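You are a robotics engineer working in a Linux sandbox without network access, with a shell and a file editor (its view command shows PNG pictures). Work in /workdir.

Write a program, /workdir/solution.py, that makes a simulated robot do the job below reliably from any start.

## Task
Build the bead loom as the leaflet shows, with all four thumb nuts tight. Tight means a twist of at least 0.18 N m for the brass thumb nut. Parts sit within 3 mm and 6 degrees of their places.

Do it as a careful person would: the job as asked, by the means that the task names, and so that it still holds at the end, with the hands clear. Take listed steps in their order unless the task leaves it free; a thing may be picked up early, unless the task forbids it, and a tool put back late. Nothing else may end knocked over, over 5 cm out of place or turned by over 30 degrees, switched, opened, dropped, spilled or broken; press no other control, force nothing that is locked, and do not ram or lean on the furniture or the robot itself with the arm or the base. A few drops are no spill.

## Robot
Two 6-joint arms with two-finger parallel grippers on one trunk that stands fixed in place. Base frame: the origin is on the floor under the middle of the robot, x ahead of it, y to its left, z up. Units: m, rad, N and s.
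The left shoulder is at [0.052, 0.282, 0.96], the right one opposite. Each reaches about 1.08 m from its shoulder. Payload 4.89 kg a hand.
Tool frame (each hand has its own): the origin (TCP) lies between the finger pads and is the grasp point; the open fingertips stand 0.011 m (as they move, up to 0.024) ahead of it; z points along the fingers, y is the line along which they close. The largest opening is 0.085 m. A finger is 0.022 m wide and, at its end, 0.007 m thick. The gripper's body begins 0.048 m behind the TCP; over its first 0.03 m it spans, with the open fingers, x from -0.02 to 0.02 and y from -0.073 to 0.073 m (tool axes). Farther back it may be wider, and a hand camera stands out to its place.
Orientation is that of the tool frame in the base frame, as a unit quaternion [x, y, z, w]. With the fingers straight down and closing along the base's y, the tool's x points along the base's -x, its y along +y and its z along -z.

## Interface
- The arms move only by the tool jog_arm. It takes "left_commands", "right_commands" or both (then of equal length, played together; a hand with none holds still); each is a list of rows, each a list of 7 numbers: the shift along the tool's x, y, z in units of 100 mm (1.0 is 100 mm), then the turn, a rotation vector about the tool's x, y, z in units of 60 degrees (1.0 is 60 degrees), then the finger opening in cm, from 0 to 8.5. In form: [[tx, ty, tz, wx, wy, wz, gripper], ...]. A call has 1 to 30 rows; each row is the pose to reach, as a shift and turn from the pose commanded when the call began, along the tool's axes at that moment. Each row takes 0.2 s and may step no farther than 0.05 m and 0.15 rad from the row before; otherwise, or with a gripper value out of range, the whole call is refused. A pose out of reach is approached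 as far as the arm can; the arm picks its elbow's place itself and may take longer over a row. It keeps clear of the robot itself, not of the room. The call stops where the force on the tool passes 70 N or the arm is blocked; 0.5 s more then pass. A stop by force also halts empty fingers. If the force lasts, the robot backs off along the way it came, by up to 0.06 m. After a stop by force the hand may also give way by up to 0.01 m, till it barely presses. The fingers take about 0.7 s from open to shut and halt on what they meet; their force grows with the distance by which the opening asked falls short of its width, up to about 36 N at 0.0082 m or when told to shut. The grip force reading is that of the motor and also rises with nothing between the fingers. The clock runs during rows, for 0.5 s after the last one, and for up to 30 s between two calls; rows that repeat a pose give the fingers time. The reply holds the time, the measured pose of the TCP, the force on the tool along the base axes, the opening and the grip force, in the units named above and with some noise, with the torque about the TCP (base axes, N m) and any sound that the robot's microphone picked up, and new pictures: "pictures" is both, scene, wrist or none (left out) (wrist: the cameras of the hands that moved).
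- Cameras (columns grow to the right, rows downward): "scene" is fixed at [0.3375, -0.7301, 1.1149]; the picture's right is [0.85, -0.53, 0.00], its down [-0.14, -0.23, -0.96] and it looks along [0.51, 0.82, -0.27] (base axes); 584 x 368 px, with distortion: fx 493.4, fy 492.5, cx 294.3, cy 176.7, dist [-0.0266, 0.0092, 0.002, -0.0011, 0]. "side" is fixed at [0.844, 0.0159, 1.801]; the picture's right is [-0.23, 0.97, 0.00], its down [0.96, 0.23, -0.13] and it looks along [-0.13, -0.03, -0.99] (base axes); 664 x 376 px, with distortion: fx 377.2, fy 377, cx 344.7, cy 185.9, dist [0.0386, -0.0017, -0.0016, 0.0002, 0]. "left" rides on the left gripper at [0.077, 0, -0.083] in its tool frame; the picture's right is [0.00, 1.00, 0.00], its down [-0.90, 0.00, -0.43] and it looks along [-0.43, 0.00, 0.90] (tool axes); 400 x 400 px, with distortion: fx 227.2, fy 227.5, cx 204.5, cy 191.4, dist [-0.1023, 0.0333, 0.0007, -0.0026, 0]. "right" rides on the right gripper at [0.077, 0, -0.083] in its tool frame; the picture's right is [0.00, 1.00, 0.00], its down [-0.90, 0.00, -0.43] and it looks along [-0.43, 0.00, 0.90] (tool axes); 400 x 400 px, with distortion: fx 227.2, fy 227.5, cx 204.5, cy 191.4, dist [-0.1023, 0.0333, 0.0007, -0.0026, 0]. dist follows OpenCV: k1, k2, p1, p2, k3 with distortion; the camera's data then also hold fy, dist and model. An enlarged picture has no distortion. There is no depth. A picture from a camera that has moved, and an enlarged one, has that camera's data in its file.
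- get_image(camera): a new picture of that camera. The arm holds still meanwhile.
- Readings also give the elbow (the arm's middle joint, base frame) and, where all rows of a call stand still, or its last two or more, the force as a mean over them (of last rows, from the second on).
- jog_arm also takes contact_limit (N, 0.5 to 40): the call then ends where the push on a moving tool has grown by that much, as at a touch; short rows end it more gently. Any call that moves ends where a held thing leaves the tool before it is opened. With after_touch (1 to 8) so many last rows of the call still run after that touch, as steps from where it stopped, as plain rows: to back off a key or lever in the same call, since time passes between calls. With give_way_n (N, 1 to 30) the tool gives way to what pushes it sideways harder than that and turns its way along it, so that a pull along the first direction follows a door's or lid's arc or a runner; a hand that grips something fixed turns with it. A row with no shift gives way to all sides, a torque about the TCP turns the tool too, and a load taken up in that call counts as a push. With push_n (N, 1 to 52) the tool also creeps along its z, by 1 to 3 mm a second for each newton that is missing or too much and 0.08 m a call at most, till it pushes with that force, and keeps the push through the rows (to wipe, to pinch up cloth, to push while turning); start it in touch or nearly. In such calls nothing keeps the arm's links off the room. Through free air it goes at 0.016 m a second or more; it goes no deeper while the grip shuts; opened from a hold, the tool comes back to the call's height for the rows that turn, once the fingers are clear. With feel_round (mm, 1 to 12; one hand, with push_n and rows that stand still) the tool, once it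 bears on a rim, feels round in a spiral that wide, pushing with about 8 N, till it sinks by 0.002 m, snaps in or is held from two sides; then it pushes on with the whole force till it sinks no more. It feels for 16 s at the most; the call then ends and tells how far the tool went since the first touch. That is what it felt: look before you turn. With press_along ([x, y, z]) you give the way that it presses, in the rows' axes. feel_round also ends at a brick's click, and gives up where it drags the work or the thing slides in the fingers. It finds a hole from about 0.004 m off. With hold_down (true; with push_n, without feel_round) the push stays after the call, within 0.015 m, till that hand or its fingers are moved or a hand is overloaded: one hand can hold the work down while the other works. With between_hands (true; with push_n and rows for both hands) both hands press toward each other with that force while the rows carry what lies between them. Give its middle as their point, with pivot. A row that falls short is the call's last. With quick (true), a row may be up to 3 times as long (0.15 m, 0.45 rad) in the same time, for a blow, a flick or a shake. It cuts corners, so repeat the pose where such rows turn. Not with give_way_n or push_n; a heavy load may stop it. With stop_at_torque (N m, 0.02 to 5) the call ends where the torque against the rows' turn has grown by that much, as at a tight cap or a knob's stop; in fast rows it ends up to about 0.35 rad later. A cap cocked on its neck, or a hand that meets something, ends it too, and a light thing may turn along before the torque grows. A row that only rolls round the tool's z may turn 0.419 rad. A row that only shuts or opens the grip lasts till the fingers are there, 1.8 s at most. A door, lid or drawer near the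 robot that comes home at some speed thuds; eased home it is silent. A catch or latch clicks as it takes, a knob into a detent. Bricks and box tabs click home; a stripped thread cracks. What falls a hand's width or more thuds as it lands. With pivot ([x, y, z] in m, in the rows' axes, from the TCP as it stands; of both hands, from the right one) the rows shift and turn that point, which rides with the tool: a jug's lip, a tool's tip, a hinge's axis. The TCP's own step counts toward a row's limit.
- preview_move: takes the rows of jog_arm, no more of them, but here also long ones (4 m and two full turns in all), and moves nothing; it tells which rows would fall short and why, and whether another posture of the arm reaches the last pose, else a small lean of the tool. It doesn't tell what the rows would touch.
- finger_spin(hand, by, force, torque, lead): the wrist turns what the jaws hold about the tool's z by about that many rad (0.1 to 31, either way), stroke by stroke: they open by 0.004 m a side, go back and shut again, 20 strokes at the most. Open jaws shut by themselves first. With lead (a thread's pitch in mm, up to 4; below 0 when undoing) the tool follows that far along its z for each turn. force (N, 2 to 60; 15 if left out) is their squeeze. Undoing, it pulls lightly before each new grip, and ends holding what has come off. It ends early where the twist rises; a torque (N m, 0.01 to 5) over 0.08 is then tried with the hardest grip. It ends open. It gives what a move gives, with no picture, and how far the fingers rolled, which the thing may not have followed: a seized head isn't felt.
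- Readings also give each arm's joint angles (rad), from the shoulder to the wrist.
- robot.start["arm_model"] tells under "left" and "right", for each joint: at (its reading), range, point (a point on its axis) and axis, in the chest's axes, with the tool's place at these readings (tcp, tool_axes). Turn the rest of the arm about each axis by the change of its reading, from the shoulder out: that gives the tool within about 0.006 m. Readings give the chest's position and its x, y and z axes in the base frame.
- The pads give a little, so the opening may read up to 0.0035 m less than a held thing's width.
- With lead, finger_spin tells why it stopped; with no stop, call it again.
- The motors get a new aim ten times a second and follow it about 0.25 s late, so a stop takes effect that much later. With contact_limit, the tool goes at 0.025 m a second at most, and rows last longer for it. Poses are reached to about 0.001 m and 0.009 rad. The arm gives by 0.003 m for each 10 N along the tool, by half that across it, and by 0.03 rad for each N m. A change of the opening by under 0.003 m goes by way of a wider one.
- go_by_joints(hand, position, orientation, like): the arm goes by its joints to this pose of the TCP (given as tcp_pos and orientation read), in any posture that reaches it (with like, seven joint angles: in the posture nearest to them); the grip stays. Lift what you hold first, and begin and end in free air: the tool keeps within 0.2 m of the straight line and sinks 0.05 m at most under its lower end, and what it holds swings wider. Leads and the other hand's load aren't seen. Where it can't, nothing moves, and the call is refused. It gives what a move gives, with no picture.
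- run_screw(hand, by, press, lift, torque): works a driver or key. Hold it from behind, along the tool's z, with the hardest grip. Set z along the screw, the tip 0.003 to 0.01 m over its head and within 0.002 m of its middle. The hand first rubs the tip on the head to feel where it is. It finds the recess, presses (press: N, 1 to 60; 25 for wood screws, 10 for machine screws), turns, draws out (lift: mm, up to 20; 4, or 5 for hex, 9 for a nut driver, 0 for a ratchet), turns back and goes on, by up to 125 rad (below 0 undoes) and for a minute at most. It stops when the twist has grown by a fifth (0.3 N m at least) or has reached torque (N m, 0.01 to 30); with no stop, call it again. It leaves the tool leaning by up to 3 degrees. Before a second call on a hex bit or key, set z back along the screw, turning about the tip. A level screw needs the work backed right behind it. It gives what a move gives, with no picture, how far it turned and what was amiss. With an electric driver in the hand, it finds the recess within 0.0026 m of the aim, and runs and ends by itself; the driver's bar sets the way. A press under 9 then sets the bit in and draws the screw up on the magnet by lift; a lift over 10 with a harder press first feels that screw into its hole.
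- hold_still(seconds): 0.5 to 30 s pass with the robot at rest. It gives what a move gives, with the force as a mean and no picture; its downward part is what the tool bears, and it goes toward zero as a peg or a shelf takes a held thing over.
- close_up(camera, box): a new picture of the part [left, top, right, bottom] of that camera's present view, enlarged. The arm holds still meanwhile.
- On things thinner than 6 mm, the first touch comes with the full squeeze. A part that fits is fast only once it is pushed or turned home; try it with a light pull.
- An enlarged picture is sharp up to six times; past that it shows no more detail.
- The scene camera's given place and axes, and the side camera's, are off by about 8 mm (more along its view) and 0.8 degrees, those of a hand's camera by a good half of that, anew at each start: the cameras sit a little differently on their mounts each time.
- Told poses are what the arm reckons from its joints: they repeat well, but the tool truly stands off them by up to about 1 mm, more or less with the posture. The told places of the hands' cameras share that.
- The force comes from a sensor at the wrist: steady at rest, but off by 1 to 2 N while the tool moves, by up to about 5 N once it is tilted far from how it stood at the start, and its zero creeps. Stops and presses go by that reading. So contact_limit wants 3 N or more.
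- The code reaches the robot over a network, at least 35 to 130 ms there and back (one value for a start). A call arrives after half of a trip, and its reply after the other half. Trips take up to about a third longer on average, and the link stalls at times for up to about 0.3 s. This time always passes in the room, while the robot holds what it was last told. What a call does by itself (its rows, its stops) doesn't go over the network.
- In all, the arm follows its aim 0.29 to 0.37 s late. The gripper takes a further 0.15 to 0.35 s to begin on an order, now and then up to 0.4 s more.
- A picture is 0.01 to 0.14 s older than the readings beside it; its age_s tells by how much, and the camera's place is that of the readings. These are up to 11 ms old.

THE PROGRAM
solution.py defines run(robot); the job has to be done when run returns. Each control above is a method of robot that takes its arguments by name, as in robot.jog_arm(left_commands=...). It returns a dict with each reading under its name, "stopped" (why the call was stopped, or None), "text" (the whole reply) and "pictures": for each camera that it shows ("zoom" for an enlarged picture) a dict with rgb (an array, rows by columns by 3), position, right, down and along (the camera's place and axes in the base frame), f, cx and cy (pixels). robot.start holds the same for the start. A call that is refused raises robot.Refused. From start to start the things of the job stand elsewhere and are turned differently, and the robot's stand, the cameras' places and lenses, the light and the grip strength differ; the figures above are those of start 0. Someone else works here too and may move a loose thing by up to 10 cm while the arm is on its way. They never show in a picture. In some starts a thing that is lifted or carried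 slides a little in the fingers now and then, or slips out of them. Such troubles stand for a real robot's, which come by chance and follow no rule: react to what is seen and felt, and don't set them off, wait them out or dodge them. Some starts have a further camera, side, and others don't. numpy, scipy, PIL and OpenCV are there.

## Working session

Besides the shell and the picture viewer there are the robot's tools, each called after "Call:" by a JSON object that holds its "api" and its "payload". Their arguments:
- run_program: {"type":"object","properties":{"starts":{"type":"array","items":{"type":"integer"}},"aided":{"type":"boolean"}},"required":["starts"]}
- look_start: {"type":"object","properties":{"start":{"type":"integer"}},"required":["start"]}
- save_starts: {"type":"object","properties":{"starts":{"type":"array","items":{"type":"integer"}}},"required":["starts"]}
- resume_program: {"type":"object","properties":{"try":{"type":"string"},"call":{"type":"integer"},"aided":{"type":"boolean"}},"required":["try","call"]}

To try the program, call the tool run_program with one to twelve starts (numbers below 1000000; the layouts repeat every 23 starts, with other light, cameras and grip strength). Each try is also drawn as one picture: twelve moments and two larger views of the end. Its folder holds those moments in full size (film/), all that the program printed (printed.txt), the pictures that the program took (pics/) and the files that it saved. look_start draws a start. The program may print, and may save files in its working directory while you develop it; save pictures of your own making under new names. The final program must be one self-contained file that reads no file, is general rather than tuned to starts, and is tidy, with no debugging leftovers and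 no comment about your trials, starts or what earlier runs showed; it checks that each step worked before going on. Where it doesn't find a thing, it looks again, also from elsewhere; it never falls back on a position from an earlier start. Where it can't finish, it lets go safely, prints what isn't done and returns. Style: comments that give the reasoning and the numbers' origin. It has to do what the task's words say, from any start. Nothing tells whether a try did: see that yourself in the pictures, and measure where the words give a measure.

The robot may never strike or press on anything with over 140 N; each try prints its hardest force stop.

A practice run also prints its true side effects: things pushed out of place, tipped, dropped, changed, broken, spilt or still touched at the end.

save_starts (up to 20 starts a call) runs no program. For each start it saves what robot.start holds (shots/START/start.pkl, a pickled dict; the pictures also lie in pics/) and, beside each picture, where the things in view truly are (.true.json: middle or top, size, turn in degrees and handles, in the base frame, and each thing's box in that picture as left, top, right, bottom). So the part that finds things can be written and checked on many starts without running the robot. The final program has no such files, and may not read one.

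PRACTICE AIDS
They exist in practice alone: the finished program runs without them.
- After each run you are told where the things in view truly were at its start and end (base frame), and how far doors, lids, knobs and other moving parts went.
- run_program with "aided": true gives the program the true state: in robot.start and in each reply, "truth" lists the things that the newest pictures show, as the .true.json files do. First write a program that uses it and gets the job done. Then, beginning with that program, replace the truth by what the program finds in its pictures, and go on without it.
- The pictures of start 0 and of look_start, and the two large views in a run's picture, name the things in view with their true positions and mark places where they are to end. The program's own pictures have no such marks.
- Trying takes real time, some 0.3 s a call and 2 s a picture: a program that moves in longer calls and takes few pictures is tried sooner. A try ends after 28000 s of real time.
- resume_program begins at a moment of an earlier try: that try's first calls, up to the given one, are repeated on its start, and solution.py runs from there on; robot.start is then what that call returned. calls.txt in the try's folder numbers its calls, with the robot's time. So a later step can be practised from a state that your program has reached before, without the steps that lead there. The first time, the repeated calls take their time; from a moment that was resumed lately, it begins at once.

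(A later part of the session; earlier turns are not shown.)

View /workdir/runs/016_start3/film.png

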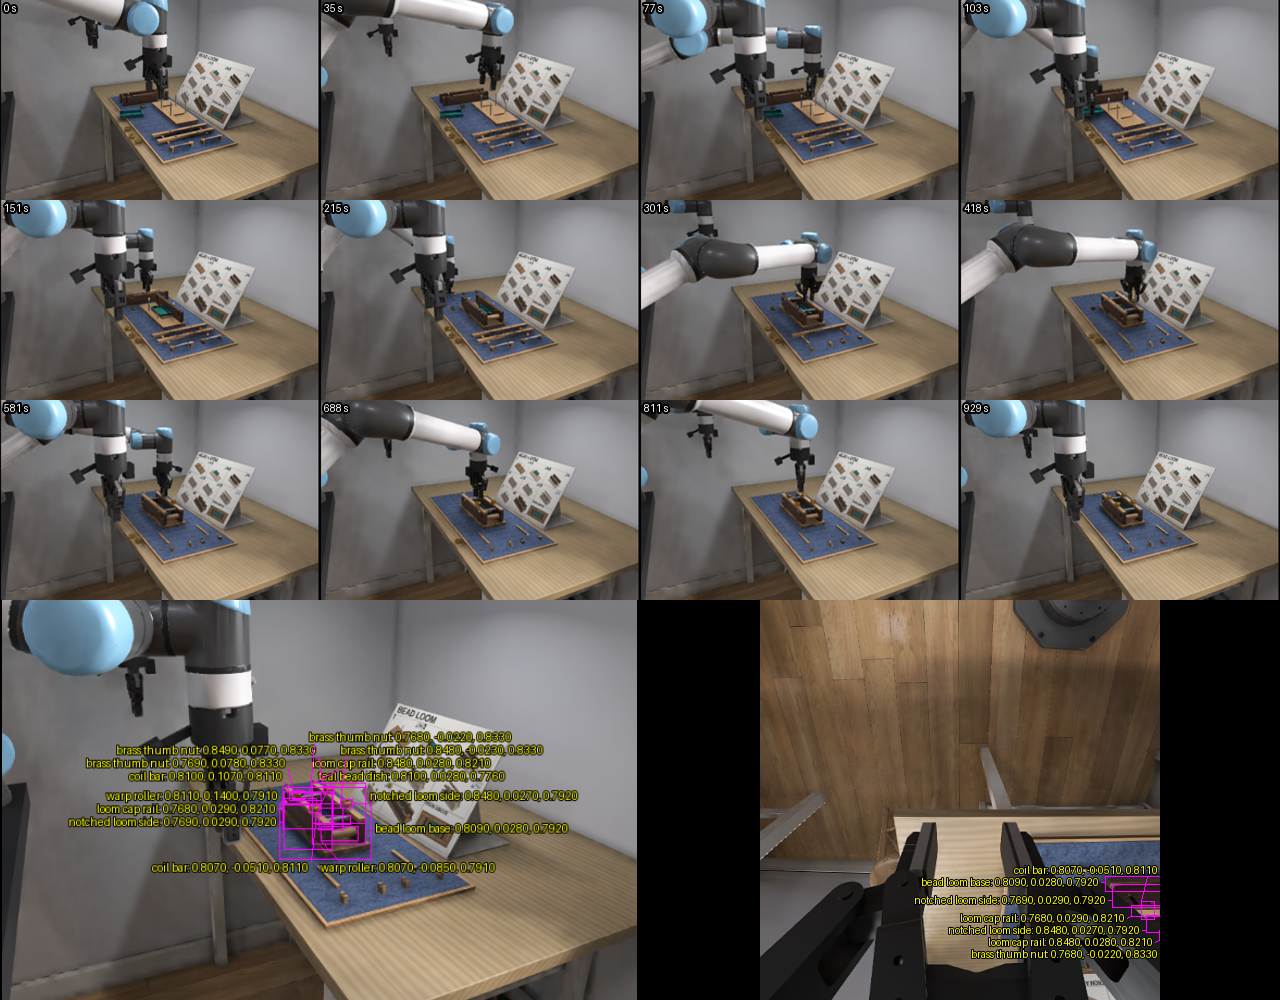

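```bash
cd /workdir; f=runs/016_start9/log.txt; grep -n '^> \|!!' $f | cut -c1-170 | head -70
```

```text
1:> free_hands
6:> find_bench
29:> take_stock .
45:> move_base T[775.   66.9 750. ]/90.0/0.0
68:> move_base T[775.   66.9 750. ]/90.0/0.0
90:> move_base T[775.   66.9 750. ]/90.0/0.0
112:> fetch [left dish@[730.3 555.3 749. ] yaw -0.4 tilt 0.0 s=0.90 err [ 0.3  0.3 -0. ] true yaw -1.0 tilt 0 cost 0.00 lean 0.00]
123:> insert [left dish@[730.7 555.2 749. ] yaw -0.4 tilt 0.0 s=0.90 err [  0.7   0.2 -12. ] true yaw -1.0 tilt 0 cost 0.00 lean 0.00] 0
139:> fetch [left side@[860.  264.3 775. ] yaw 0.0 tilt 0.0 s=0.92 err [ 0.  -0.7 -0. ] true yaw 0.0 tilt 0 cost 0.00 lean 0.00]
150:> insert [left side@[860.  264.5 775. ] yaw -0.1 tilt 0.0 s=0.92 err [  0.    0.5 -11. ] true yaw 0.0 tilt 0 cost 0.00 lean 0.00] 1
168:> stand_up [left side@[780.7 465.8 748. ] yaw 0.3 tilt 90.0 s=0.81 err [-0.3 -0.2 -0. ] true yaw -180.0 tilt 90 cost 0.85 lean 0.00] [right side@[780.7 465.8 748. ] y
213:> fetch [left roller@[933.9 383.7 766. ] yaw 0.9 tilt 0.0 s=0.70 err [-1.1 -0.3 -0. ] true yaw -90.0 tilt 15 cost 0.00 lean 0.00]
225:> insert [left roller@[935.  383.8 766. ] yaw 0.0 tilt 0.0 s=0.70 err [  0.   -0.2 -12. ] true yaw -90.0 tilt 16 cost 0.00 lean 0.00] 3
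243:> fetch [left roller@[800.  383.6 766. ] yaw 0.2 tilt 0.0 s=0.82 err [-0.  -0.4 -0. ] true yaw -90.0 tilt 15 cost 0.00 lean 0.00]
254:> insert [left roller@[799.  383.9 766. ] yaw -0.0 tilt 0.0 s=0.82 err [ -1.   -0.1 -12. ] true yaw -90.0 tilt 17 cost 0.00 lean 0.00] 4
272:> fetch [right coil bar@[ 800.  -230.5  766. ] yaw -0.1 tilt 0.0 s=0.64 err [ 0.   0.5 -0. ] true yaw -90.0 tilt 15 cost 0.00 lean 0.00]
284:> insert [right coil bar@[ 798.6 -230.8  766. ] yaw 0.0 tilt 0.0 s=0.64 err [ -1.4  -0.8 -12. ] true yaw -90.0 tilt 21 cost 0.00 lean 0.00] 5
336:  !! the coil bar does not go into its place
337:> free_hands
350:> take_stock .
384:> fetch [right coil bar@[ 934.3 -230.4  766. ] yaw -0.2 tilt 0.0 s=0.65 err [-0.7  0.6 -0. ] true yaw -90.0 tilt 15 cost 0.00 lean 0.00]
395:> insert [right coil bar@[ 934.8 -230.4  766. ] yaw -0.4 tilt 0.0 s=0.65 err [ -0.2   0.6 -12. ] true yaw -91.0 tilt 20 cost 0.00 lean 0.00] 5
411:> fetch [right coil bar@[878.7 -24.6 756.5] yaw -2.2 tilt 0.0 s=0.61 err [ 1.7  1.4 -6.5] true yaw 93.0 tilt 18 cost 0.08 lean 0.00]
422:> insert [right coil bar@[873.2 -25.6 756.5] yaw 0.7 tilt 0.0 s=0.61 err [ -3.8   0.4 -17.5] true yaw 93.0 tilt 16 cost 0.08 lean 0.00] 6
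474:  !! the coil bar does not go into its place
475:> free_hands
488:> take_stock .
520:> fetch [right coil bar@[882.  -25.  756.5] yaw 1.0 tilt 0.0 s=0.78 err [-1.  -0.  -0.5] true yaw 90.0 tilt 15 cost 0.08 lean 0.00]
524:    !! the coil bar is not where it was expected
525:  !! the coil bar is not where it was expected
526:> free_hands
529:> take_stock .
561:> free_hands
564:> take_stock .
596:> free_hands
599:> take_stock .
631:> free_hands
634:> take_stock .
666:> free_hands
669:> take_stock .
701:> free_hands
704:> take_stock .
736:> free_hands
739:> take_stock .
771:> free_hands
774:> take_stock .
806:> free_hands
809:> take_stock .
841:> free_hands
844:> take_stock .
876:> free_hands
879:> take_stock .
911:> free_hands
```

```bash
cd /workdir; for s in 7 13; do echo == $s; grep -n '^> \|!!' runs/016_start$s/log.txt | cut -c1-150 | head -80; done
```

```text
== 7
1:> free_hands
6:> find_bench
29:> take_stock .
45:> move_base T[815.2   1.8 749.7]/90.1/0.0
68:> move_base T[815.2   1.8 749.7]/90.1/0.0
90:> fetch [left dish@[788.4 444.  748.7] yaw -0.1 tilt 0.0 s=0.83 err [-0.6  1.  -0.3] true yaw 180.0 tilt 0 cost 0.00 lean 0.00]
101:> insert [left dish@[790.  444.2 748.7] yaw -0.1 tilt 0.0 s=0.83 err [  1.    1.2 -12.3] true yaw 180.0 tilt 0 cost 0.00 lean 0.00] 0
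117:> fetch [left side@[860.3 269.5 774.7] yaw -0.0 tilt 0.0 s=0.82 err [ 0.3 -0.5 -0.3] true yaw 0.0 tilt 0 cost 0.12 lean 0.00]
128:> insert [left side@[860.5 270.3 774.7] yaw -0.0 tilt 0.0 s=0.82 err [  0.5   0.3 -12.3] true yaw 0.0 tilt 0 cost 0.12 lean 0.00] 1
130:  !! the left arm was stopped (stopped in row 8 (left hand): the held thing left the tool; the commanded pose is now the measured one)
131:> free_hands
134:> take_stock .
172:> fetch [left side@[860.7 214.3 774.7] yaw 0.2 tilt 0.0 s=0.73 err [ 0.7  0.3 -0.3] true yaw 0.0 tilt 0 cost 0.12 lean 0.00]
184:> insert [left side@[860.3 214.8 774.7] yaw 0.3 tilt 0.0 s=0.73 err [  0.3   0.8 -12.3] true yaw 0.0 tilt 0 cost 0.12 lean 0.00] 1
202:> stand_up [left side@[856.3 249.7 757.7] yaw 0.4 tilt 90.0 s=0.45 err [ 1.3  0.7 -3.3] true yaw 0.0 tilt 98 cost 0.85 lean 0.00] [right side@[856
209:> stand_up [left side@[854.1 255.5 757.7] yaw 0.1 tilt 90.0 s=0.45 err [-41.9   0.5  -4.3] true yaw 0.0 tilt 99 cost 0.85 lean 0.00] [right side@[
284:    !! the side does not go into its place
285:  !! the side does not go into its place
286:> free_hands
299:> take_stock .
335:> fetch [left side@[729.7 245.3 774.7] yaw 90.3 tilt 0.0 s=0.88 err [ 0.7  0.3 -0.3] true yaw 90.0 tilt 0 cost 0.00 lean 0.00]
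347:> insert [left side@[729.8 245.1 774.7] yaw 90.4 tilt 0.0 s=0.88 err [  0.8   0.1 -12.3] true yaw 90.0 tilt 0 cost 0.00 lean 0.00] 2
367:> fetch [left roller@[933.8 333.6 765.7] yaw 1.3 tilt 0.0 s=0.69 err [-1.2 -0.4 -0.3] true yaw -90.0 tilt 15 cost 0.00 lean 0.00]
378:> insert [left roller@[934.2 334.7 765.7] yaw -0.1 tilt 0.0 s=0.69 err [ -0.8   0.7 -12.3] true yaw -90.0 tilt 16 cost 0.00 lean 0.00] 4
396:> fetch [left roller@[799.8 333.9 765.7] yaw 1.2 tilt 0.0 s=0.75 err [-0.2 -0.1 -0.3] true yaw -90.0 tilt 15 cost 0.00 lean 0.00]
407:> insert [left roller@[799.3 335.  765.7] yaw -0.1 tilt 0.0 s=0.75 err [ -0.7   1.  -13.3] true yaw -90.0 tilt 19 cost 0.00 lean 0.00] 3
425:> fetch [right coil bar@[ 799.6 -283.1  765.7] yaw 0.5 tilt 0.0 s=0.59 err [-0.4 -2.1 -0.3] true yaw -90.0 tilt 15 cost 0.08 lean 0.00]
437:> insert [right coil bar@[ 800.1 -281.5  765.7] yaw -0.0 tilt 0.0 s=0.59 err [  0.1  -0.5 -12.3] true yaw -90.0 tilt 13 cost 0.08 lean 0.00] 6
453:> fetch [right coil bar@[ 934.9 -279.9  765.7] yaw -3.2 tilt 0.0 s=0.47 err [-0.1  1.1 -0.3] true yaw -90.0 tilt 15 cost 0.00 lean 0.00]
464:> insert [right coil bar@[ 934.9 -281.5  765.7] yaw -0.0 tilt 0.0 s=0.47 err [ -0.1  -0.5 -13.3] true yaw -90.0 tilt 17 cost 0.00 lean 0.00] 5
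480:> fetch [right rail@[ 860.7 -216.9  761.7] yaw -0.0 tilt 0.0 s=0.95 err [ 0.7 -1.9 -0.3] true yaw 0.0 tilt 0 cost 0.00 lean 0.00]
491:> insert [right rail@[ 861.2 -215.7  761.7] yaw -0.0 tilt 0.0 s=0.95 err [  1.2   0.3 -13.3] true yaw 0.0 tilt 0 cost 0.00 lean 0.00] 7
513:> fetch [right rail@[ 860.6 -166.7  761.7] yaw 0.0 tilt 0.0 s=0.93 err [ 0.6 -1.7 -0.3] true yaw 0.0 tilt 0 cost 0.25 lean 0.00]
524:> insert [right rail@[ 861.1 -165.9  761.7] yaw -0.0 tilt 0.0 s=0.93 err [  1.1   0.1 -12.3] true yaw 0.0 tilt 0 cost 0.25 lean 0.00] 8
543:> fetch [left nut@[733.8  38.3 756.7] yaw -1.6 tilt 0.0 s=0.69 err [ 0.8  0.3 -0.3] true yaw -80.0 tilt 0 cost 0.00 lean 0.00]
555:> start_nut [left nut@[732.9  38.4 756.7] yaw 5.1 tilt 0.0 s=0.69 err [ -0.1   1.4 -12.3] true yaw -80.0 tilt 0 cost 0.00 lean 0.00] 10
568:    !! the robot refused a call (row 2 steps farther than a row can; nothing moved)
569:  !! the robot refused a call (row 2 steps farther than a row can; nothing moved)
570:> free_hands
574:> take_stock .
604:> resume_nut 10
634:> relocate [left nut@[688.2 109.1 751. ] yaw -88.0 tilt 50.0 s=0.80 err [1.2 0.1 0. ] true yaw 59.0 tilt 53 cost 0.15 lean 0.72]
656:> fetch [right nut@[720.9 103.  756.7] yaw 8.4 tilt 0.0 s=0.80 err [ 0.9  1.  -0.3] true yaw 30.0 tilt 0 cost 0.00 lean 0.00]
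668:> start_nut [right nut@[720.6 102.6 756.7] yaw -2.5 tilt 0.0 s=0.80 err [  1.6   0.6 -12.3] true yaw 30.0 tilt 0 cost 0.00 lean 0.00] 9
682:    !! the robot refused a call (row 2 steps farther than a row can; nothing moved)
683:  !! the robot refused a call (row 2 steps farther than a row can; nothing moved)
684:> free_hands
688:> take_stock .
716:> resume_nut 9
745:> fetch [left nut@[680.5 189.4 746.7] yaw 0.5 tilt 0.0 s=0.75 err [ 0.5 -0.6 -0.3] true yaw 92.0 tilt 0 cost 0.00 lean 0.00]
757:> start_nut [left nut@[680.  190.3 746.7] yaw -0.9 tilt 0.0 s=0.75 err [  0.    0.3 -12.3] true yaw 92.0 tilt 1 cost 0.00 lean 0.00] 12
770:    !! the robot refused a call (row 2 steps farther than a row can; nothing moved)
771:  !! the robot refused a call (row 2 steps farther than a row can; nothing moved)
772:> free_hands
776:> take_stock .
802:> resume_nut 12
832:> relocate [right nut@[ 687.1 -224.1  752.2] yaw -103.9 tilt 59.7 s=0.87 err [ 0.1 -2.1  0.2] true yaw -95.0 tilt 59 cost 0.30 lean 0.74]
854:> fetch [right nut@[ 722.2 -216.8  756.7] yaw -4.0 tilt 0.0 s=0.87 err [ 1.2 -0.8 -0.3] true yaw -74.0 tilt 0 cost 0.00 lean 0.00]
865:> start_nut [right nut@[ 721.4 -216.6  756.7] yaw 0.0 tilt 0.0 s=0.87 err [  0.4   0.4 -12.3] true yaw -74.0 tilt 1 cost 0.00 lean 0.00] 11
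901:> free_hands
== 13
1:> free_hands
6:> find_bench
29:> take_stock .
45:> move_base T[755.9 102.6 750.8]/89.9/0.0
68:> move_base T[755.9 102.6 750.8]/89.9/0.0
90:> move_base T[755.9 102.6 750.8]/89.9/0.0
112:> move_base T[755.9 102.6 750.8]/89.9/0.0
127:      !! the left arm was stopped (stopped in row 13 (left hand): the held thing left the tool; the commanded pose is now the measured one)
128:    !! the left arm was stopped (stopped in row 13 (left hand): the held thing left the tool; the commanded pose is now the measured one)
129:  !! the left arm was stopped (stopped in row 13 (left hand): the held thing left the tool; the commanded pose is now the measured one)
130:> free_hands
133:> take_stock .
171:> move_base T[755.9 102.6 750.8]/89.9/0.0
194:> move_base T[755.9 102.6 750.8]/89.9/0.0
216:> fetch [left dish@[908.6 343.6 770. ] yaw 87.3 tilt 8.7 s=0.64 err [-2.4 -0.4  5. ] true yaw 90.0 tilt 0 cost 0.00 lean 0.15]
222:> fetch [left dish@[909.8 347.4 759.8] yaw 90.2 tilt 0.0 s=0.64 err [-1.2  3.4 -5.2] true yaw 90.0 tilt 0 cost 0.00 lean 0.00]
233:> insert [left dish@[912.9 344.6 759.8] yaw 90.3 tilt 0.0 s=0.64 err [  0.9   0.6 -17.2] true yaw 90.0 tilt 1 cost 0.00 lean 0.00] 0
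250:> fetch [left side@[793.2 583.6 765.8] yaw -0.0 tilt 0.0 s=0.95 err [ 0.2 -1.4  0.8] true yaw 180.0 tilt 0 cost 0.00 lean 0.00]
261:> insert [left side@[792.7 584.2 765.8] yaw -0.1 tilt 0.0 s=0.95 err [ -0.3   0.2 -11.2] true yaw -180.0 tilt 0 cost 0.00 lean 0.00] 1
281:> stand_up [left side@[979.9 513.3 748.8] yaw 173.3 tilt 90.0 s=0.86 err [-0.1 -1.7  0.8] true yaw 174.0 tilt 90 cost 0.85 lean 0.00] [right side@
326:> fetch [left roller@[934.5 433.  766.8] yaw 0.8 tilt 0.0 s=0.78 err [-0.5 -1.   0.8] true yaw -90.0 tilt 15 cost 0.00 lean 0.00]
338:> insert [left roller@[935.4 433.4 766.8] yaw -0.0 tilt 0.0 s=0.78 err [  0.4  -0.6 -11.2] true yaw -90.0 tilt 14 cost 0.00 lean 0.00] 3
356:> fetch [left roller@[800.4 432.4 766.8] yaw -2.0 tilt 0.0 s=0.79 err [ 0.4 -1.6  0.8] true yaw -90.0 tilt 15 cost 0.00 lean 0.00]
367:> insert [left roller@[800.3 433.5 766.8] yaw -0.1 tilt 0.0 s=0.79 err [  0.3  -0.5 -11.2] true yaw -90.0 tilt 14 cost 0.00 lean 0.00] 4
385:> fetch [right coil bar@[ 799.8 -180.8  766.8] yaw -0.1 tilt 0.0 s=0.60 err [-0.2  0.2  0.8] true yaw -90.0 tilt 15 cost 0.00 lean 0.00]
397:> insert [right coil bar@[ 798.6 -181.1  766.8] yaw -0.4 tilt 0.0 s=0.60 err [ -1.4  -1.1 -11.2] true yaw -90.0 tilt 22 cost 0.00 lean 0.00] 5
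432:> fetch [right coil bar@[ 934.8 -179.3  766.8] yaw 0.9 tilt 0.0 s=0.62 err [-0.2  1.7  0.8] true yaw -90.0 tilt 15 cost 0.08 lean 0.00]
443:> insert [right coil bar@[ 934.7 -181.4  766.8] yaw -0.4 tilt 0.0 s=0.62 err [ -0.3  -0.4 -11.2] true yaw -90.0 tilt 18 cost 0.08 lean 0.00] 6
495:  !! the coil bar does not go into its place
496:> free_hands
508:> take_stock .
540:> fetch [right coil bar@[ 934.1 -180.4  766.8] yaw -0.5 tilt 0.0 s=0.60 err [-0.9  0.6  0.8] true yaw -91.0 tilt 15 cost 0.08 lean 0.00]
551:> insert [right coil bar@[ 933.9 -180.5  766.8] yaw -1.2 tilt 0.0 s=0.60 err [ -0.1   0.5 -11.2] true yaw -91.0 tilt 12 cost 0.08 lean 0.00] 6
567:> fetch [right rail@[ 861.2 -115.9  762.8] yaw 0.0 tilt 0.0 s=0.96 err [ 1.2 -0.9  0.8] true yaw 0.0 tilt 0 cost 0.12 lean 0.00]
578:> insert [right rail@[ 860.3 -115.7  762.8] yaw -0.0 tilt 0.0 s=0.96 err [  0.3   0.3 -11.2] true yaw 0.0 tilt 0 cost 0.12 lean 0.00] 7
599:> fetch [right rail@[861.2 -65.9 762.8] yaw -0.1 tilt 0.0 s=0.91 err [ 1.2 -0.9  0.8] true yaw 0.0 tilt 0 cost 0.00 lean 0.00]
610:> insert [right rail@[860.2 -65.8 762.8] yaw -0.1 tilt 0.0 s=0.91 err [  0.2   0.2 -12.2] true yaw 0.0 tilt 0 cost 0.00 lean 0.00] 8
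628:> fetch [left nut@[771.7 316.  757.8] yaw 6.3 tilt 0.0 s=0.92 err [ 0.7 -1.   0.8] true yaw 96.0 tilt 0 cost 0.00 lean 0.00]
640:> start_nut [left nut@[771.2 316.7 757.8] yaw -4.1 tilt 0.0 s=0.92 err [  0.2   0.7 -11.2] true yaw 96.0 tilt 1 cost 0.00 lean 0.00] 9
642:  !! the left arm was stopped (stopped in row 9 (left hand): the held thing left the tool; the commanded pose is now the measured one)
643:> free_hands
646:> take_stock .
678:> fetch [left nut@[722.2 343.8 757.8] yaw 8.2 tilt 0.0 s=0.91 err [ 1.2 -1.2  0.8] true yaw -109.0 tilt 0 cost 0.00 lean 0.00]
690:> start_nut [left nut@[721.7 343.9 757.8] yaw -0.6 tilt 0.0 s=0.91 err [ -0.3  -0.1 -11.2] true yaw -109.0 tilt 1 cost 0.00 lean 0.00] 9
723:> fetch [left nut@[771.  314.2 757.8] yaw 5.7 tilt 0.0 s=0.93 err [ 1.  -0.8  0.8] true yaw 69.0 tilt 0 cost 0.00 lean 0.00]
734:> start_nut [left nut@[770.3 314.8 757.8] yaw 14.1 tilt 0.0 s=0.93 err [  0.3  -0.2 -11.2] true yaw 69.0 tilt 1 cost 0.00 lean 0.00] 10
767:> fetch [left nut@[722.2 284.1 757.8] yaw 5.8 tilt 0.0 s=0.89 err [ 1.2 -0.9  0.8] true yaw 177.0 tilt 0 cost 0.00 lean 0.00]
778:> start_nut [left nut@[720.9 284.1 757.8] yaw 2.7 tilt 0.0 s=0.89 err [ -0.1   0.1 -11.2] true yaw 177.0 tilt 0 cost 0.00 lean 0.00] 11
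811:> fetch [right nut@[ 938.9 -253.2  747.8] yaw 3.1 tilt 0.0 s=0.85 err [ 0.9 -0.2  0.8] true yaw 164.0 tilt 0 cost 0.00 lean 0.00]
823:> start_nut [right nut@[ 939.5 -251.3  747.8] yaw -2.3 tilt 0.0 s=0.85 err [  0.5   1.7 -11.2] true yaw 165.0 tilt 1 cost 0.00 lean 0.00] 12
857:> free_hands
```

```bash
cd /workdir; f=runs/016_start9/log.txt; sed -n '272,349p;395,410p;505,560p' $f | cut -c1-215
```

```text
> fetch [right coil bar@[ 800.  -230.5  766. ] yaw -0.1 tilt 0.0 s=0.64 err [ 0.   0.5 -0. ] true yaw -90.0 tilt 15 cost 0.00 lean 0.00]
  #149 t=289.8 L 15rows  [ 460.3  419.7 1009.6] F [-0.3 -0.1 -0.4] Tz -0.010 w 31.5 j -0.34 
  #150 t=293.7 R 16rows  [ 799.5 -229.2  816.1] F [ 0.1 -0.2  0.4] Tz 0.010 w 31.9 j 0.07 
  > sight right coil bar@[ 800.  -230.5  766. ] yaw -0.1 tilt 0.0 s=0.64 err [ 0.   0.5 -0. ] true yaw -90.0 tilt 15
    #151 t=None close_up {'camera': 'right', 'box': [105, 115, 303, 313]}
  < sight = T[ 798.6 -230.8  766. ]/0.0/0.0 err [-1.4  0.2 -0. ] true yaw -90.0 tilt 15
  #152 t=295.0 R 2rows  [ 798.3 -229.5  801.3] F [ 0.7 -0.2 -0.8] Tz 0.010 w 31.9 j 0.07 
  > take [right coil bar@[ 798.6 -230.8  766. ] yaw 0.0 tilt 0.0 s=0.64 err [-1.4  0.2 -0. ] true yaw -90.0 tilt 15 cost 0.00 lean 0.00] T[ 798.6 -230.8  785. ]/-180.0/0.0
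    #153 t=296.4 R 4rows {'contact_limit': 4} [ 799.4 -230.1  785.9] F [ 0.7 -0.2  0.4] Tz 0.010 w 31.9 j 0.07 
    #154 t=297.9 R 1rows  [ 799.4 -230.2  785.8] F [ 0.1 -0.2  0.6] Tz 0.010 w 12.7 j 0.08 
  #155 t=299.2 R 3rows  [ 799.1 -230.1  797.2] F [ 0.7  0.6 -0.7] Tz -0.020 w 12.7 j 0.08 
< fetch = True 
> insert [right coil bar@[ 798.6 -230.8  766. ] yaw 0.0 tilt 0.0 s=0.64 err [ -1.4  -0.8 -12. ] true yaw -90.0 tilt 21 cost 0.00 lean 0.00] 5
  #156 t=302.3 R 12rows  [773.3 -12.  873.7] F [-0.2 -0.3 -0.3] Tz 0.020 w 12.7 j 0.36 
  > align right T[-80.  -0.  61.]/-90.0/0.0
    #157 t=None get_image {'camera': 'right'}
    > see_held right . = coil bar@[776.8 -12.2 849.3] yaw 0.0 tilt 1.6 s=0.91 err [ 2.8  0.8 -4.7] true yaw -90.0 tilt 21 
    > refit_loom . . = 0.8333 base@[774.8  67.5 750. ] yaw 89.5 tilt 0.0 s=0.82 err [-0.2  0.5 -0. ] true yaw -91.0 tilt 0
  < align = T[771.2 -12.3 835.5]/179.3/1.5 
  > seat right T[771.2 -12.3 835.5]/179.3/1.5 0.0125
    #158 t=303.6 R 2rows  [770.9 -12.1 852.4] F [ 0.9 -0.1 -0.7] Tz 0.020 w 12.7 j 0.36 
    #159 t=306.6 R 14rows {'contact_limit': 4} [770.8 -12.5 838.7] F [ 0.5 -1.6  0.4] Tz 0.030 w 12.7 j 0.36 STOP stopped in row 12 (right hand): the force on the tool changed by as mu
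    > wiggle right 0.0015
      #160 t=310.9 R 18rows {'push_n': 4} [771.5 -11.7 838.4] F [ 0.6 -0.4  3.1] Tz 0.030 w 12.7 j 0.37 
    #161 t=312.3 R 5rows {'contact_limit': 4} [771.7 -11.7 838.5] F [ 0.8 -0.5  0.6] Tz 0.040 w 12.7 j 0.37 STOP stopped in row 4 (right hand): the force on the tool changed by as muc
    > wiggle right 0.0020
      #162 t=316.5 R 18rows {'push_n': 4} [770.9 -11.8 838.2] F [0.  0.4 4.3] Tz 0.010 w 12.7 j 0.37 
    #163 t=317.9 R 5rows {'contact_limit': 4} [770.9 -11.9 838.1] F [0.2 0.3 1.4] Tz 0.000 w 12.7 j 0.37 STOP stopped in row 4 (right hand): the force on the tool changed by as muc
  < seat = False 
  #164 t=319.6 R 5rows  [770.3 -12.  874. ] F [ 0.7 -0.3 -1. ] Tz -0.020 w 12.7 j 0.37 
  #165 t=321.1 R 4rows  [770.3 -12.  874. ] F [ 0.7  0.  -1.4] Tz 0.000 w 12.7 j 0.37 
  > align right T[-80.  -0.  61.]/-90.0/0.0
    #166 t=None get_image {'camera': 'right'}
    > see_held right . = coil bar@[772.4 -11.7 850.8] yaw -0.7 tilt 1.3 s=0.88 err [ 2.4  0.3 -4.2] true yaw -92.0 tilt 21 
    > refit_loom . . = 0.8217 base@[774.7  67.7 750. ] yaw 89.6 tilt 0.0 s=0.82 err [-0.3  0.7 -0. ] true yaw -91.0 tilt 0
  < align = T[771.5 -12.6 834.1]/179.6/0.4 
  > seat right T[771.5 -12.6 834.1]/179.6/0.4 0.0125
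    #167 t=322.4 R 2rows  [770.7 -12.5 851.1] F [ 0.3 -0.1  0.1] Tz 0.010 w 12.7 j 0.36 
    #168 t=325.2 R 14rows {'contact_limit': 4} [771.2 -11.8 838.9] F [-0.1  0.5  1.4] Tz -0.010 w 12.7 j 0.36 STOP stopped in row 11 (right hand): the force on the tool changed by as mu
    > wiggle right 0.0015
      #169 t=329.5 R 18rows {'push_n': 4} [771.2 -12.1 838.7] F [0.2 0.3 2. ] Tz 0.000 w 12.7 j 0.36 
    #170 t=330.7 R 6rows {'contact_limit': 4} [771.2 -12.1 838.7] F [0.4 0.  1.3] Tz -0.010 w 12.7 j 0.36 STOP stopped in row 3 (right hand): the force on the tool changed by as muc
    > wiggle right 0.0020
      #171 t=335.0 R 18rows {'push_n': 4} [771.4 -11.9 838.4] F [1.  0.8 2.9] Tz -0.020 w 12.7 j 0.37 
    #172 t=336.2 R 6rows {'contact_limit': 4} [771.  -11.9 838.4] F [1.1 0.1 1. ] Tz 0.010 w 12.7 j 0.37 STOP stopped in row 3 (right hand): the force on the tool changed by as muc
  < seat = False 
  #173 t=337.7 R 4rows  [771.  -12.4 873.7] F [ 0.   0.6 -1.1] Tz 0.000 w 12.7 j 0.37 
  #174 t=338.8 R 2rows  [771.  -12.4 873.7] F [ 0.2  0.6 -0.6] Tz 0.000 w 12.7 j 0.37 
  > align right T[-80.  -0.  61.]/-90.0/0.0
    #175 t=None get_image {'camera': 'right'}
    > see_held right . = coil bar@[773.2 -12.4 850.8] yaw -0.6 tilt 1.2 s=0.85 err [ 2.2  0.6 -3.2] true yaw -91.0 tilt 20 
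    > refit_loom . . = 0.8149 base@[774.6  67.7 750. ] yaw 89.7 tilt 0.0 s=0.82 err [-0.4  0.7 -0. ] true yaw -91.0 tilt 0
  < align = T[771.5 -12.3 833.8]/179.8/0.7 
  > seat right T[771.5 -12.3 833.8]/179.8/0.7 0.0125
    #176 t=340.1 R 2rows  [771.  -12.2 849.8] F [-0.1 -0.2 -0.6] Tz 0.000 w 12.7 j 0.36 
    #177 t=342.8 R 14rows {'contact_limit': 4} [771.3 -12.2 839.3] F [0.  0.3 0. ] Tz 0.030 w 12.7 j 0.36 STOP stopped in row 10 (right hand): the force on the tool changed by as mu
    > wiggle right 0.0015
      #178 t=347.1 R 18rows {'push_n': 4} [771.2 -11.8 838.9] F [ 0.7 -0.1  2.3] Tz 0.030 w 12.7 j 0.36 
    #179 t=348.3 R 7rows {'contact_limit': 4} [771.5 -11.8 838.9] F [0.1 0.3 1.6] Tz 0.000 w 12.7 j 0.37 STOP stopped in row 3 (right hand): the force on the tool changed by as muc
    > wiggle right 0.0020
      #180 t=352.5 R 18rows {'push_n': 4} [771.1 -11.6 838.8] F [1.1 1.  4. ] Tz -0.010 w 12.7 j 0.36 
    #181 t=353.8 R 6rows {'contact_limit': 4} [771.1 -11.8 838.3] F [0.4 0.4 0.6] Tz 0.000 w 12.7 j 0.36 STOP stopped in row 3 (right hand): the force on the tool changed by as muc
  < seat = False 
  #182 t=355.3 R 4rows  [771.  -11.8 873.5] F [ 0.6 -0.1 -0.7] Tz 0.010 w 12.7 j 0.36 
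  !! the coil bar does not go into its place
> free_hands
  > put_aside right
    #183 t=356.4 R 2rows  [771.  -11.8 873.5] F [ 0.6 -0.5 -0.8] Tz -0.010 w 12.7 j 0.36 
    > set_down right T[879.2 -25.2 776.3]/-0.0/0.0
      #184 t=363.2 R 30rows  [876.3 -25.1 874.1] F [ 0.   0.5 -0.9] Tz 0.020 w 12.7 j -2.75 
      #185 t=364.2 R 2rows  [878.8 -25.4 872.8] F [-0.3  0.2  0.4] Tz 0.010 w 12.7 j -2.84 
      #186 t=368.7 R 19rows {'contact_limit': 4} [878.8 -25.5 791.6] F [ 0.7 -0.2  0.4] Tz 0.020 w 12.7 j -2.84 STOP stopped in row 19 (right hand): the force on the tool changed by as mu
      #187 t=370.0 R 1rows  [878.7 -25.5 791.6] F [0.5 0.1 0.5] Tz 0.010 w 23.2 j -2.84 
      #188 t=371.6 R 5rows  [879.1 -26.  870.7] F [ 0.  -0.5 -0.8] Tz 0.000 w 23.2 j -2.84 
      > sight right coil bar@[880.  -25.2 756.5] yaw 180.0 tilt 0.0 s=0.64 err [ 3.   0.8 -6.5] true yaw 93.0 tilt 18
        #189 t=None close_up {'camera': 'right', 'box': [132, 105, 278, 251]}
      < sight = T[877.3 -25.5 756.5]/-179.8/0.0 err [ 0.3  0.5 -6.5] true yaw 93.0 tilt 18
  #190 t=378.5 R 30rows  [ 459.8 -419.7 1010.2] F [ 0.7  0.6 -0.4] Tz 0.010 w 23.2 j -0.34 
> insert [right coil bar@[ 934.8 -230.4  766. ] yaw -0.4 tilt 0.0 s=0.65 err [ -0.2   0.6 -12. ] true yaw -91.0 tilt 20 cost 0.00 lean 0.00] 5
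  #218 t=424.4 R 13rows  [774.7 -12.8 873.5] F [ 1.  -0.4 -0.3] Tz -0.010 w 12.7 j 0.36 
  > align right T[-80.   0.  61.]/-90.0/0.0
    #219 t=None get_image {'camera': 'right'}
    > see_held right . = coil bar@[773.8 -13.  854.3] yaw -0.5 tilt 0.2 s=0.74 err [-1.2  0.  -0.7] true yaw -90.0 tilt 20 
    > refit_loom . . = 0.8274 base@[774.6  67.6 750. ] yaw 89.6 tilt 0.0 s=0.82 err [-0.4  0.6 -0. ] true yaw -91.0 tilt 0
  < align = T[774.9 -12.3 830.2]/179.8/0.2 
  > seat right T[774.9 -12.3 830.2]/179.8/0.2 0.0125
    #220 t=425.7 R 2rows  [775.2 -12.3 847. ] F [0.2 0.6 0.1] Tz 0.020 w 12.7 j 0.36 
    #221 t=429.2 R 14rows {'contact_limit': 4} [775.3 -12.3 830.3] F [-0.1 -0.9  0.5] Tz 0.010 w 12.7 j 0.36 STOP stopped in row 14 (right hand): the force on the tool changed by as mu
  < seat = True 
  #222 t=430.7 R 1rows  [775.3 -12.2 830.4] F [-0.4 -0.5 -0.5] Tz 0.010 w 23.2 j 0.36 
  #223 t=432.2 R 4rows  [775.1 -12.1 870.6] F [-0.5  0.4 -0.2] Tz 0.020 w 23.2 j 0.36 
  #224 t=None get_image {'camera': 'right'}
  > refit_loom . . = 0.8273 base@[774.7  67.7 750. ] yaw 89.6 tilt 0.0 s=0.82 err [-0.3  0.7 -0. ] true yaw -91.0 tilt 0
  > sits_in 5 . = 0.7256 
    #281 t=539.0 R 10rows  [ 773.2 -139.4  962.7] F [ 0.7  0.7 -1. ] Tz 0.000 w 22.0 j -0.15 
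    #282 t=None get_image {'camera': 'right'}
    #283 t=541.0 R 6rows  [773.4  31.  962.4] F [ 0.5 -0.1 -0.3] Tz 0.020 w 22.0 j 0.05 
    #284 t=None get_image {'camera': 'right'}
    #285 t=544.0 R 11rows  [849.3 -72.5 939. ] F [0.3 0.6 0.1] Tz -0.010 w 22.0 j -1.08 
    #286 t=None get_image {'camera': 'right'}
  > refit_loom . = 0.7943 base@[774.9  67.4 750. ] yaw 89.7 tilt 0.0 s=0.82 err [-0.1  0.4 -0. ] true yaw -91.0 tilt 0
  > sits_in 6 . = 0.1701 
    rail@[ 860.5 -165.2  762. ] yaw -0.0 tilt 0.0 s=0.97 err [ 0.5 -0.2 -0. ] true yaw 0.0 tilt 0
    rail@[ 860.5 -115.1  762. ] yaw -0.1 tilt 0.0 s=0.94 err [ 0.5 -0.1 -0. ] true yaw 0.0 tilt 0
    coil bar@[882.  -25.  756.5] yaw 1.0 tilt 0.0 s=0.78 err [-1.  -0.  -0.5] true yaw 90.0 tilt 15
    nut@[720.2 314.9 757. ] yaw 7.8 tilt 0.0 s=0.94 err [ 0.2 -0.1 -0. ] true yaw -109.0 tilt 0
    nut@[686.3 -92.6 750.9] yaw -91.1 tilt 46.0 s=0.90 err [0.3 0.4 0.9] true yaw -99.0 tilt 46
    nut@[ 701.  -249.9  757. ] yaw 9.7 tilt 0.0 s=0.84 err [-0.   0.1 -0. ] true yaw -162.0 tilt 0
    nut@[873.6 338.1 757. ] yaw 0.5 tilt 0.0 s=0.86 err [-0.4 -0.9 -0. ] true yaw 111.0 tilt 0
> fetch [right coil bar@[882.  -25.  756.5] yaw 1.0 tilt 0.0 s=0.78 err [-1.  -0.  -0.5] true yaw 90.0 tilt 15 cost 0.08 lean 0.00]
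  #287 t=551.9 R 17rows  [874.1 -25.1 806. ] F [0.7 0.  0.1] Tz 0.010 w 31.9 j 0.28 
  > sight right coil bar@[882.  -25.  756.5] yaw 1.0 tilt 0.0 s=0.78 err [-93.  -43.   -0.5] true yaw 156.0 tilt 107
    #288 t=None close_up {'camera': 'right', 'box': [109, 127, 303, 320]}
    !! the coil bar is not where it was expected
  !! the coil bar is not where it was expected
> free_hands
  #289 t=553.7 R 5rows  [874.5 -24.9 870.3] F [ 0.  -0.3 -0.1] Tz 0.000 w 31.9 j 0.28 
  #290 t=558.4 R 20rows  [ 459.4 -419.5 1009.3] F [0.6 0.7 0. ] Tz 0.000 w 31.9 j -0.35 
> take_stock .
  > survey T[860.   74.8 750. ]/-0.0/0.0
    #291 t=561.3 L 11rows  [795.2 435.3 969.6] F [-0.2  0.8 -0.3] Tz 0.000 w 31.5 j -0.20 
    #292 t=None get_image {'camera': 'left'}
    #293 t=564.1 L 10rows  [849.2 304.4 944.9] F [-0.6  0.8 -0.1] Tz 0.030 w 31.5 j 0.72 
    #294 t=None get_image {'camera': 'left'}
    #295 t=566.9 L 10rows  [795.3 265.7 970.6] F [-0.2  0.7 -0.3] Tz 0.000 w 31.5 j 0.03 
    #296 t=None get_image {'camera': 'left'}
    #297 t=568.9 L 6rows  [795.1  94.8 970.1] F [-0.4  1.3 -0.4] Tz 0.010 w 31.5 j 0.25 
    #298 t=None get_image {'camera': 'left'}
    #299 t=571.9 L 11rows  [847.3 196.3 943.6] F [-0.8  0.6 -0.3] Tz -0.010 w 31.5 j -0.85 
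    #300 t=None get_image {'camera': 'left'}
    #301 t=575.5 L 14rows  [ 460.3  420.  1008.8] F [-0.1  0.4  0. ] Tz -0.010 w 31.5 j -0.34 
    #302 t=578.5 R 12rows  [ 794.  -285.7  969.1] F [ 0.   0.3 -0.7] Tz 0.000 w 31.9 j 0.00 
    #303 t=None get_image {'camera': 'right'}
    #304 t=581.3 R 10rows  [ 848.9 -153.6  944.1] F [-0.4 -0.7 -0.8] Tz 0.000 w 31.9 j 0.91 
    #305 t=None get_image {'camera': 'right'}
    #306 t=584.1 R 10rows  [ 794.4 -115.2  969.9] F [-0.2 -0.6 -0.2] Tz -0.010 w 31.9 j 0.21 
    #307 t=None get_image {'camera': 'right'}
    #308 t=586.1 R 6rows  [762.7  55.  960.1] F [-0.1  0.2  0.4] Tz 0.020 w 31.9 j 0.45 
    #309 t=None get_image {'camera': 'right'}
    #310 t=589.1 R 11rows  [830.6 -71.2 937. ] F [0.2 0.3 0.3] Tz 0.000 w 31.9 j -0.73 
    #311 t=None get_image {'camera': 'right'}
  > refit_loom . = 0.8191 base@[774.9  67.6 750. ] yaw 89.6 tilt 0.0 s=0.82 err [-0.1  0.6 -0. ] true yaw -91.0 tilt 0
  > sits_in 6 . = 0.2272 
    rail@[ 860.5 -165.   762. ] yaw -0.0 tilt 0.0 s=0.92 err [ 0.5  0.  -0. ] true yaw 0.0 tilt 0
    rail@[ 860.5 -115.   762. ] yaw -0.1 tilt 0.0 s=0.94 err [ 0.5 -0.  -0. ] true yaw 0.0 tilt 0
    coil bar@[989.8  25.5 756.5] yaw 66.7 tilt 0.0 s=0.78 err [-0.2  0.5 -0.5] true yaw -24.0 tilt 24
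    nut@[ 701.3 -249.5  757. ] yaw -3.2 tilt 0.0 s=0.96 err [ 0.3  0.5 -0. ] true yaw -162.0 tilt 0
    nut@[873.7 338.1 757. ] yaw -9.4 tilt 0.0 s=0.93 err [-0.3 -0.9 -0. ] true yaw 111.0 tilt 0
    nut@[720.  314.8 757. ] yaw 11.0 tilt 0.0 s=0.91 err [ 0.  -0.2 -0. ] true yaw -109.0 tilt 0
    nut@[686.4 -92.5 751.2] yaw -91.0 tilt 46.0 s=0.87 err [0.4 0.5 1.2] true yaw -99.0 tilt 46
```

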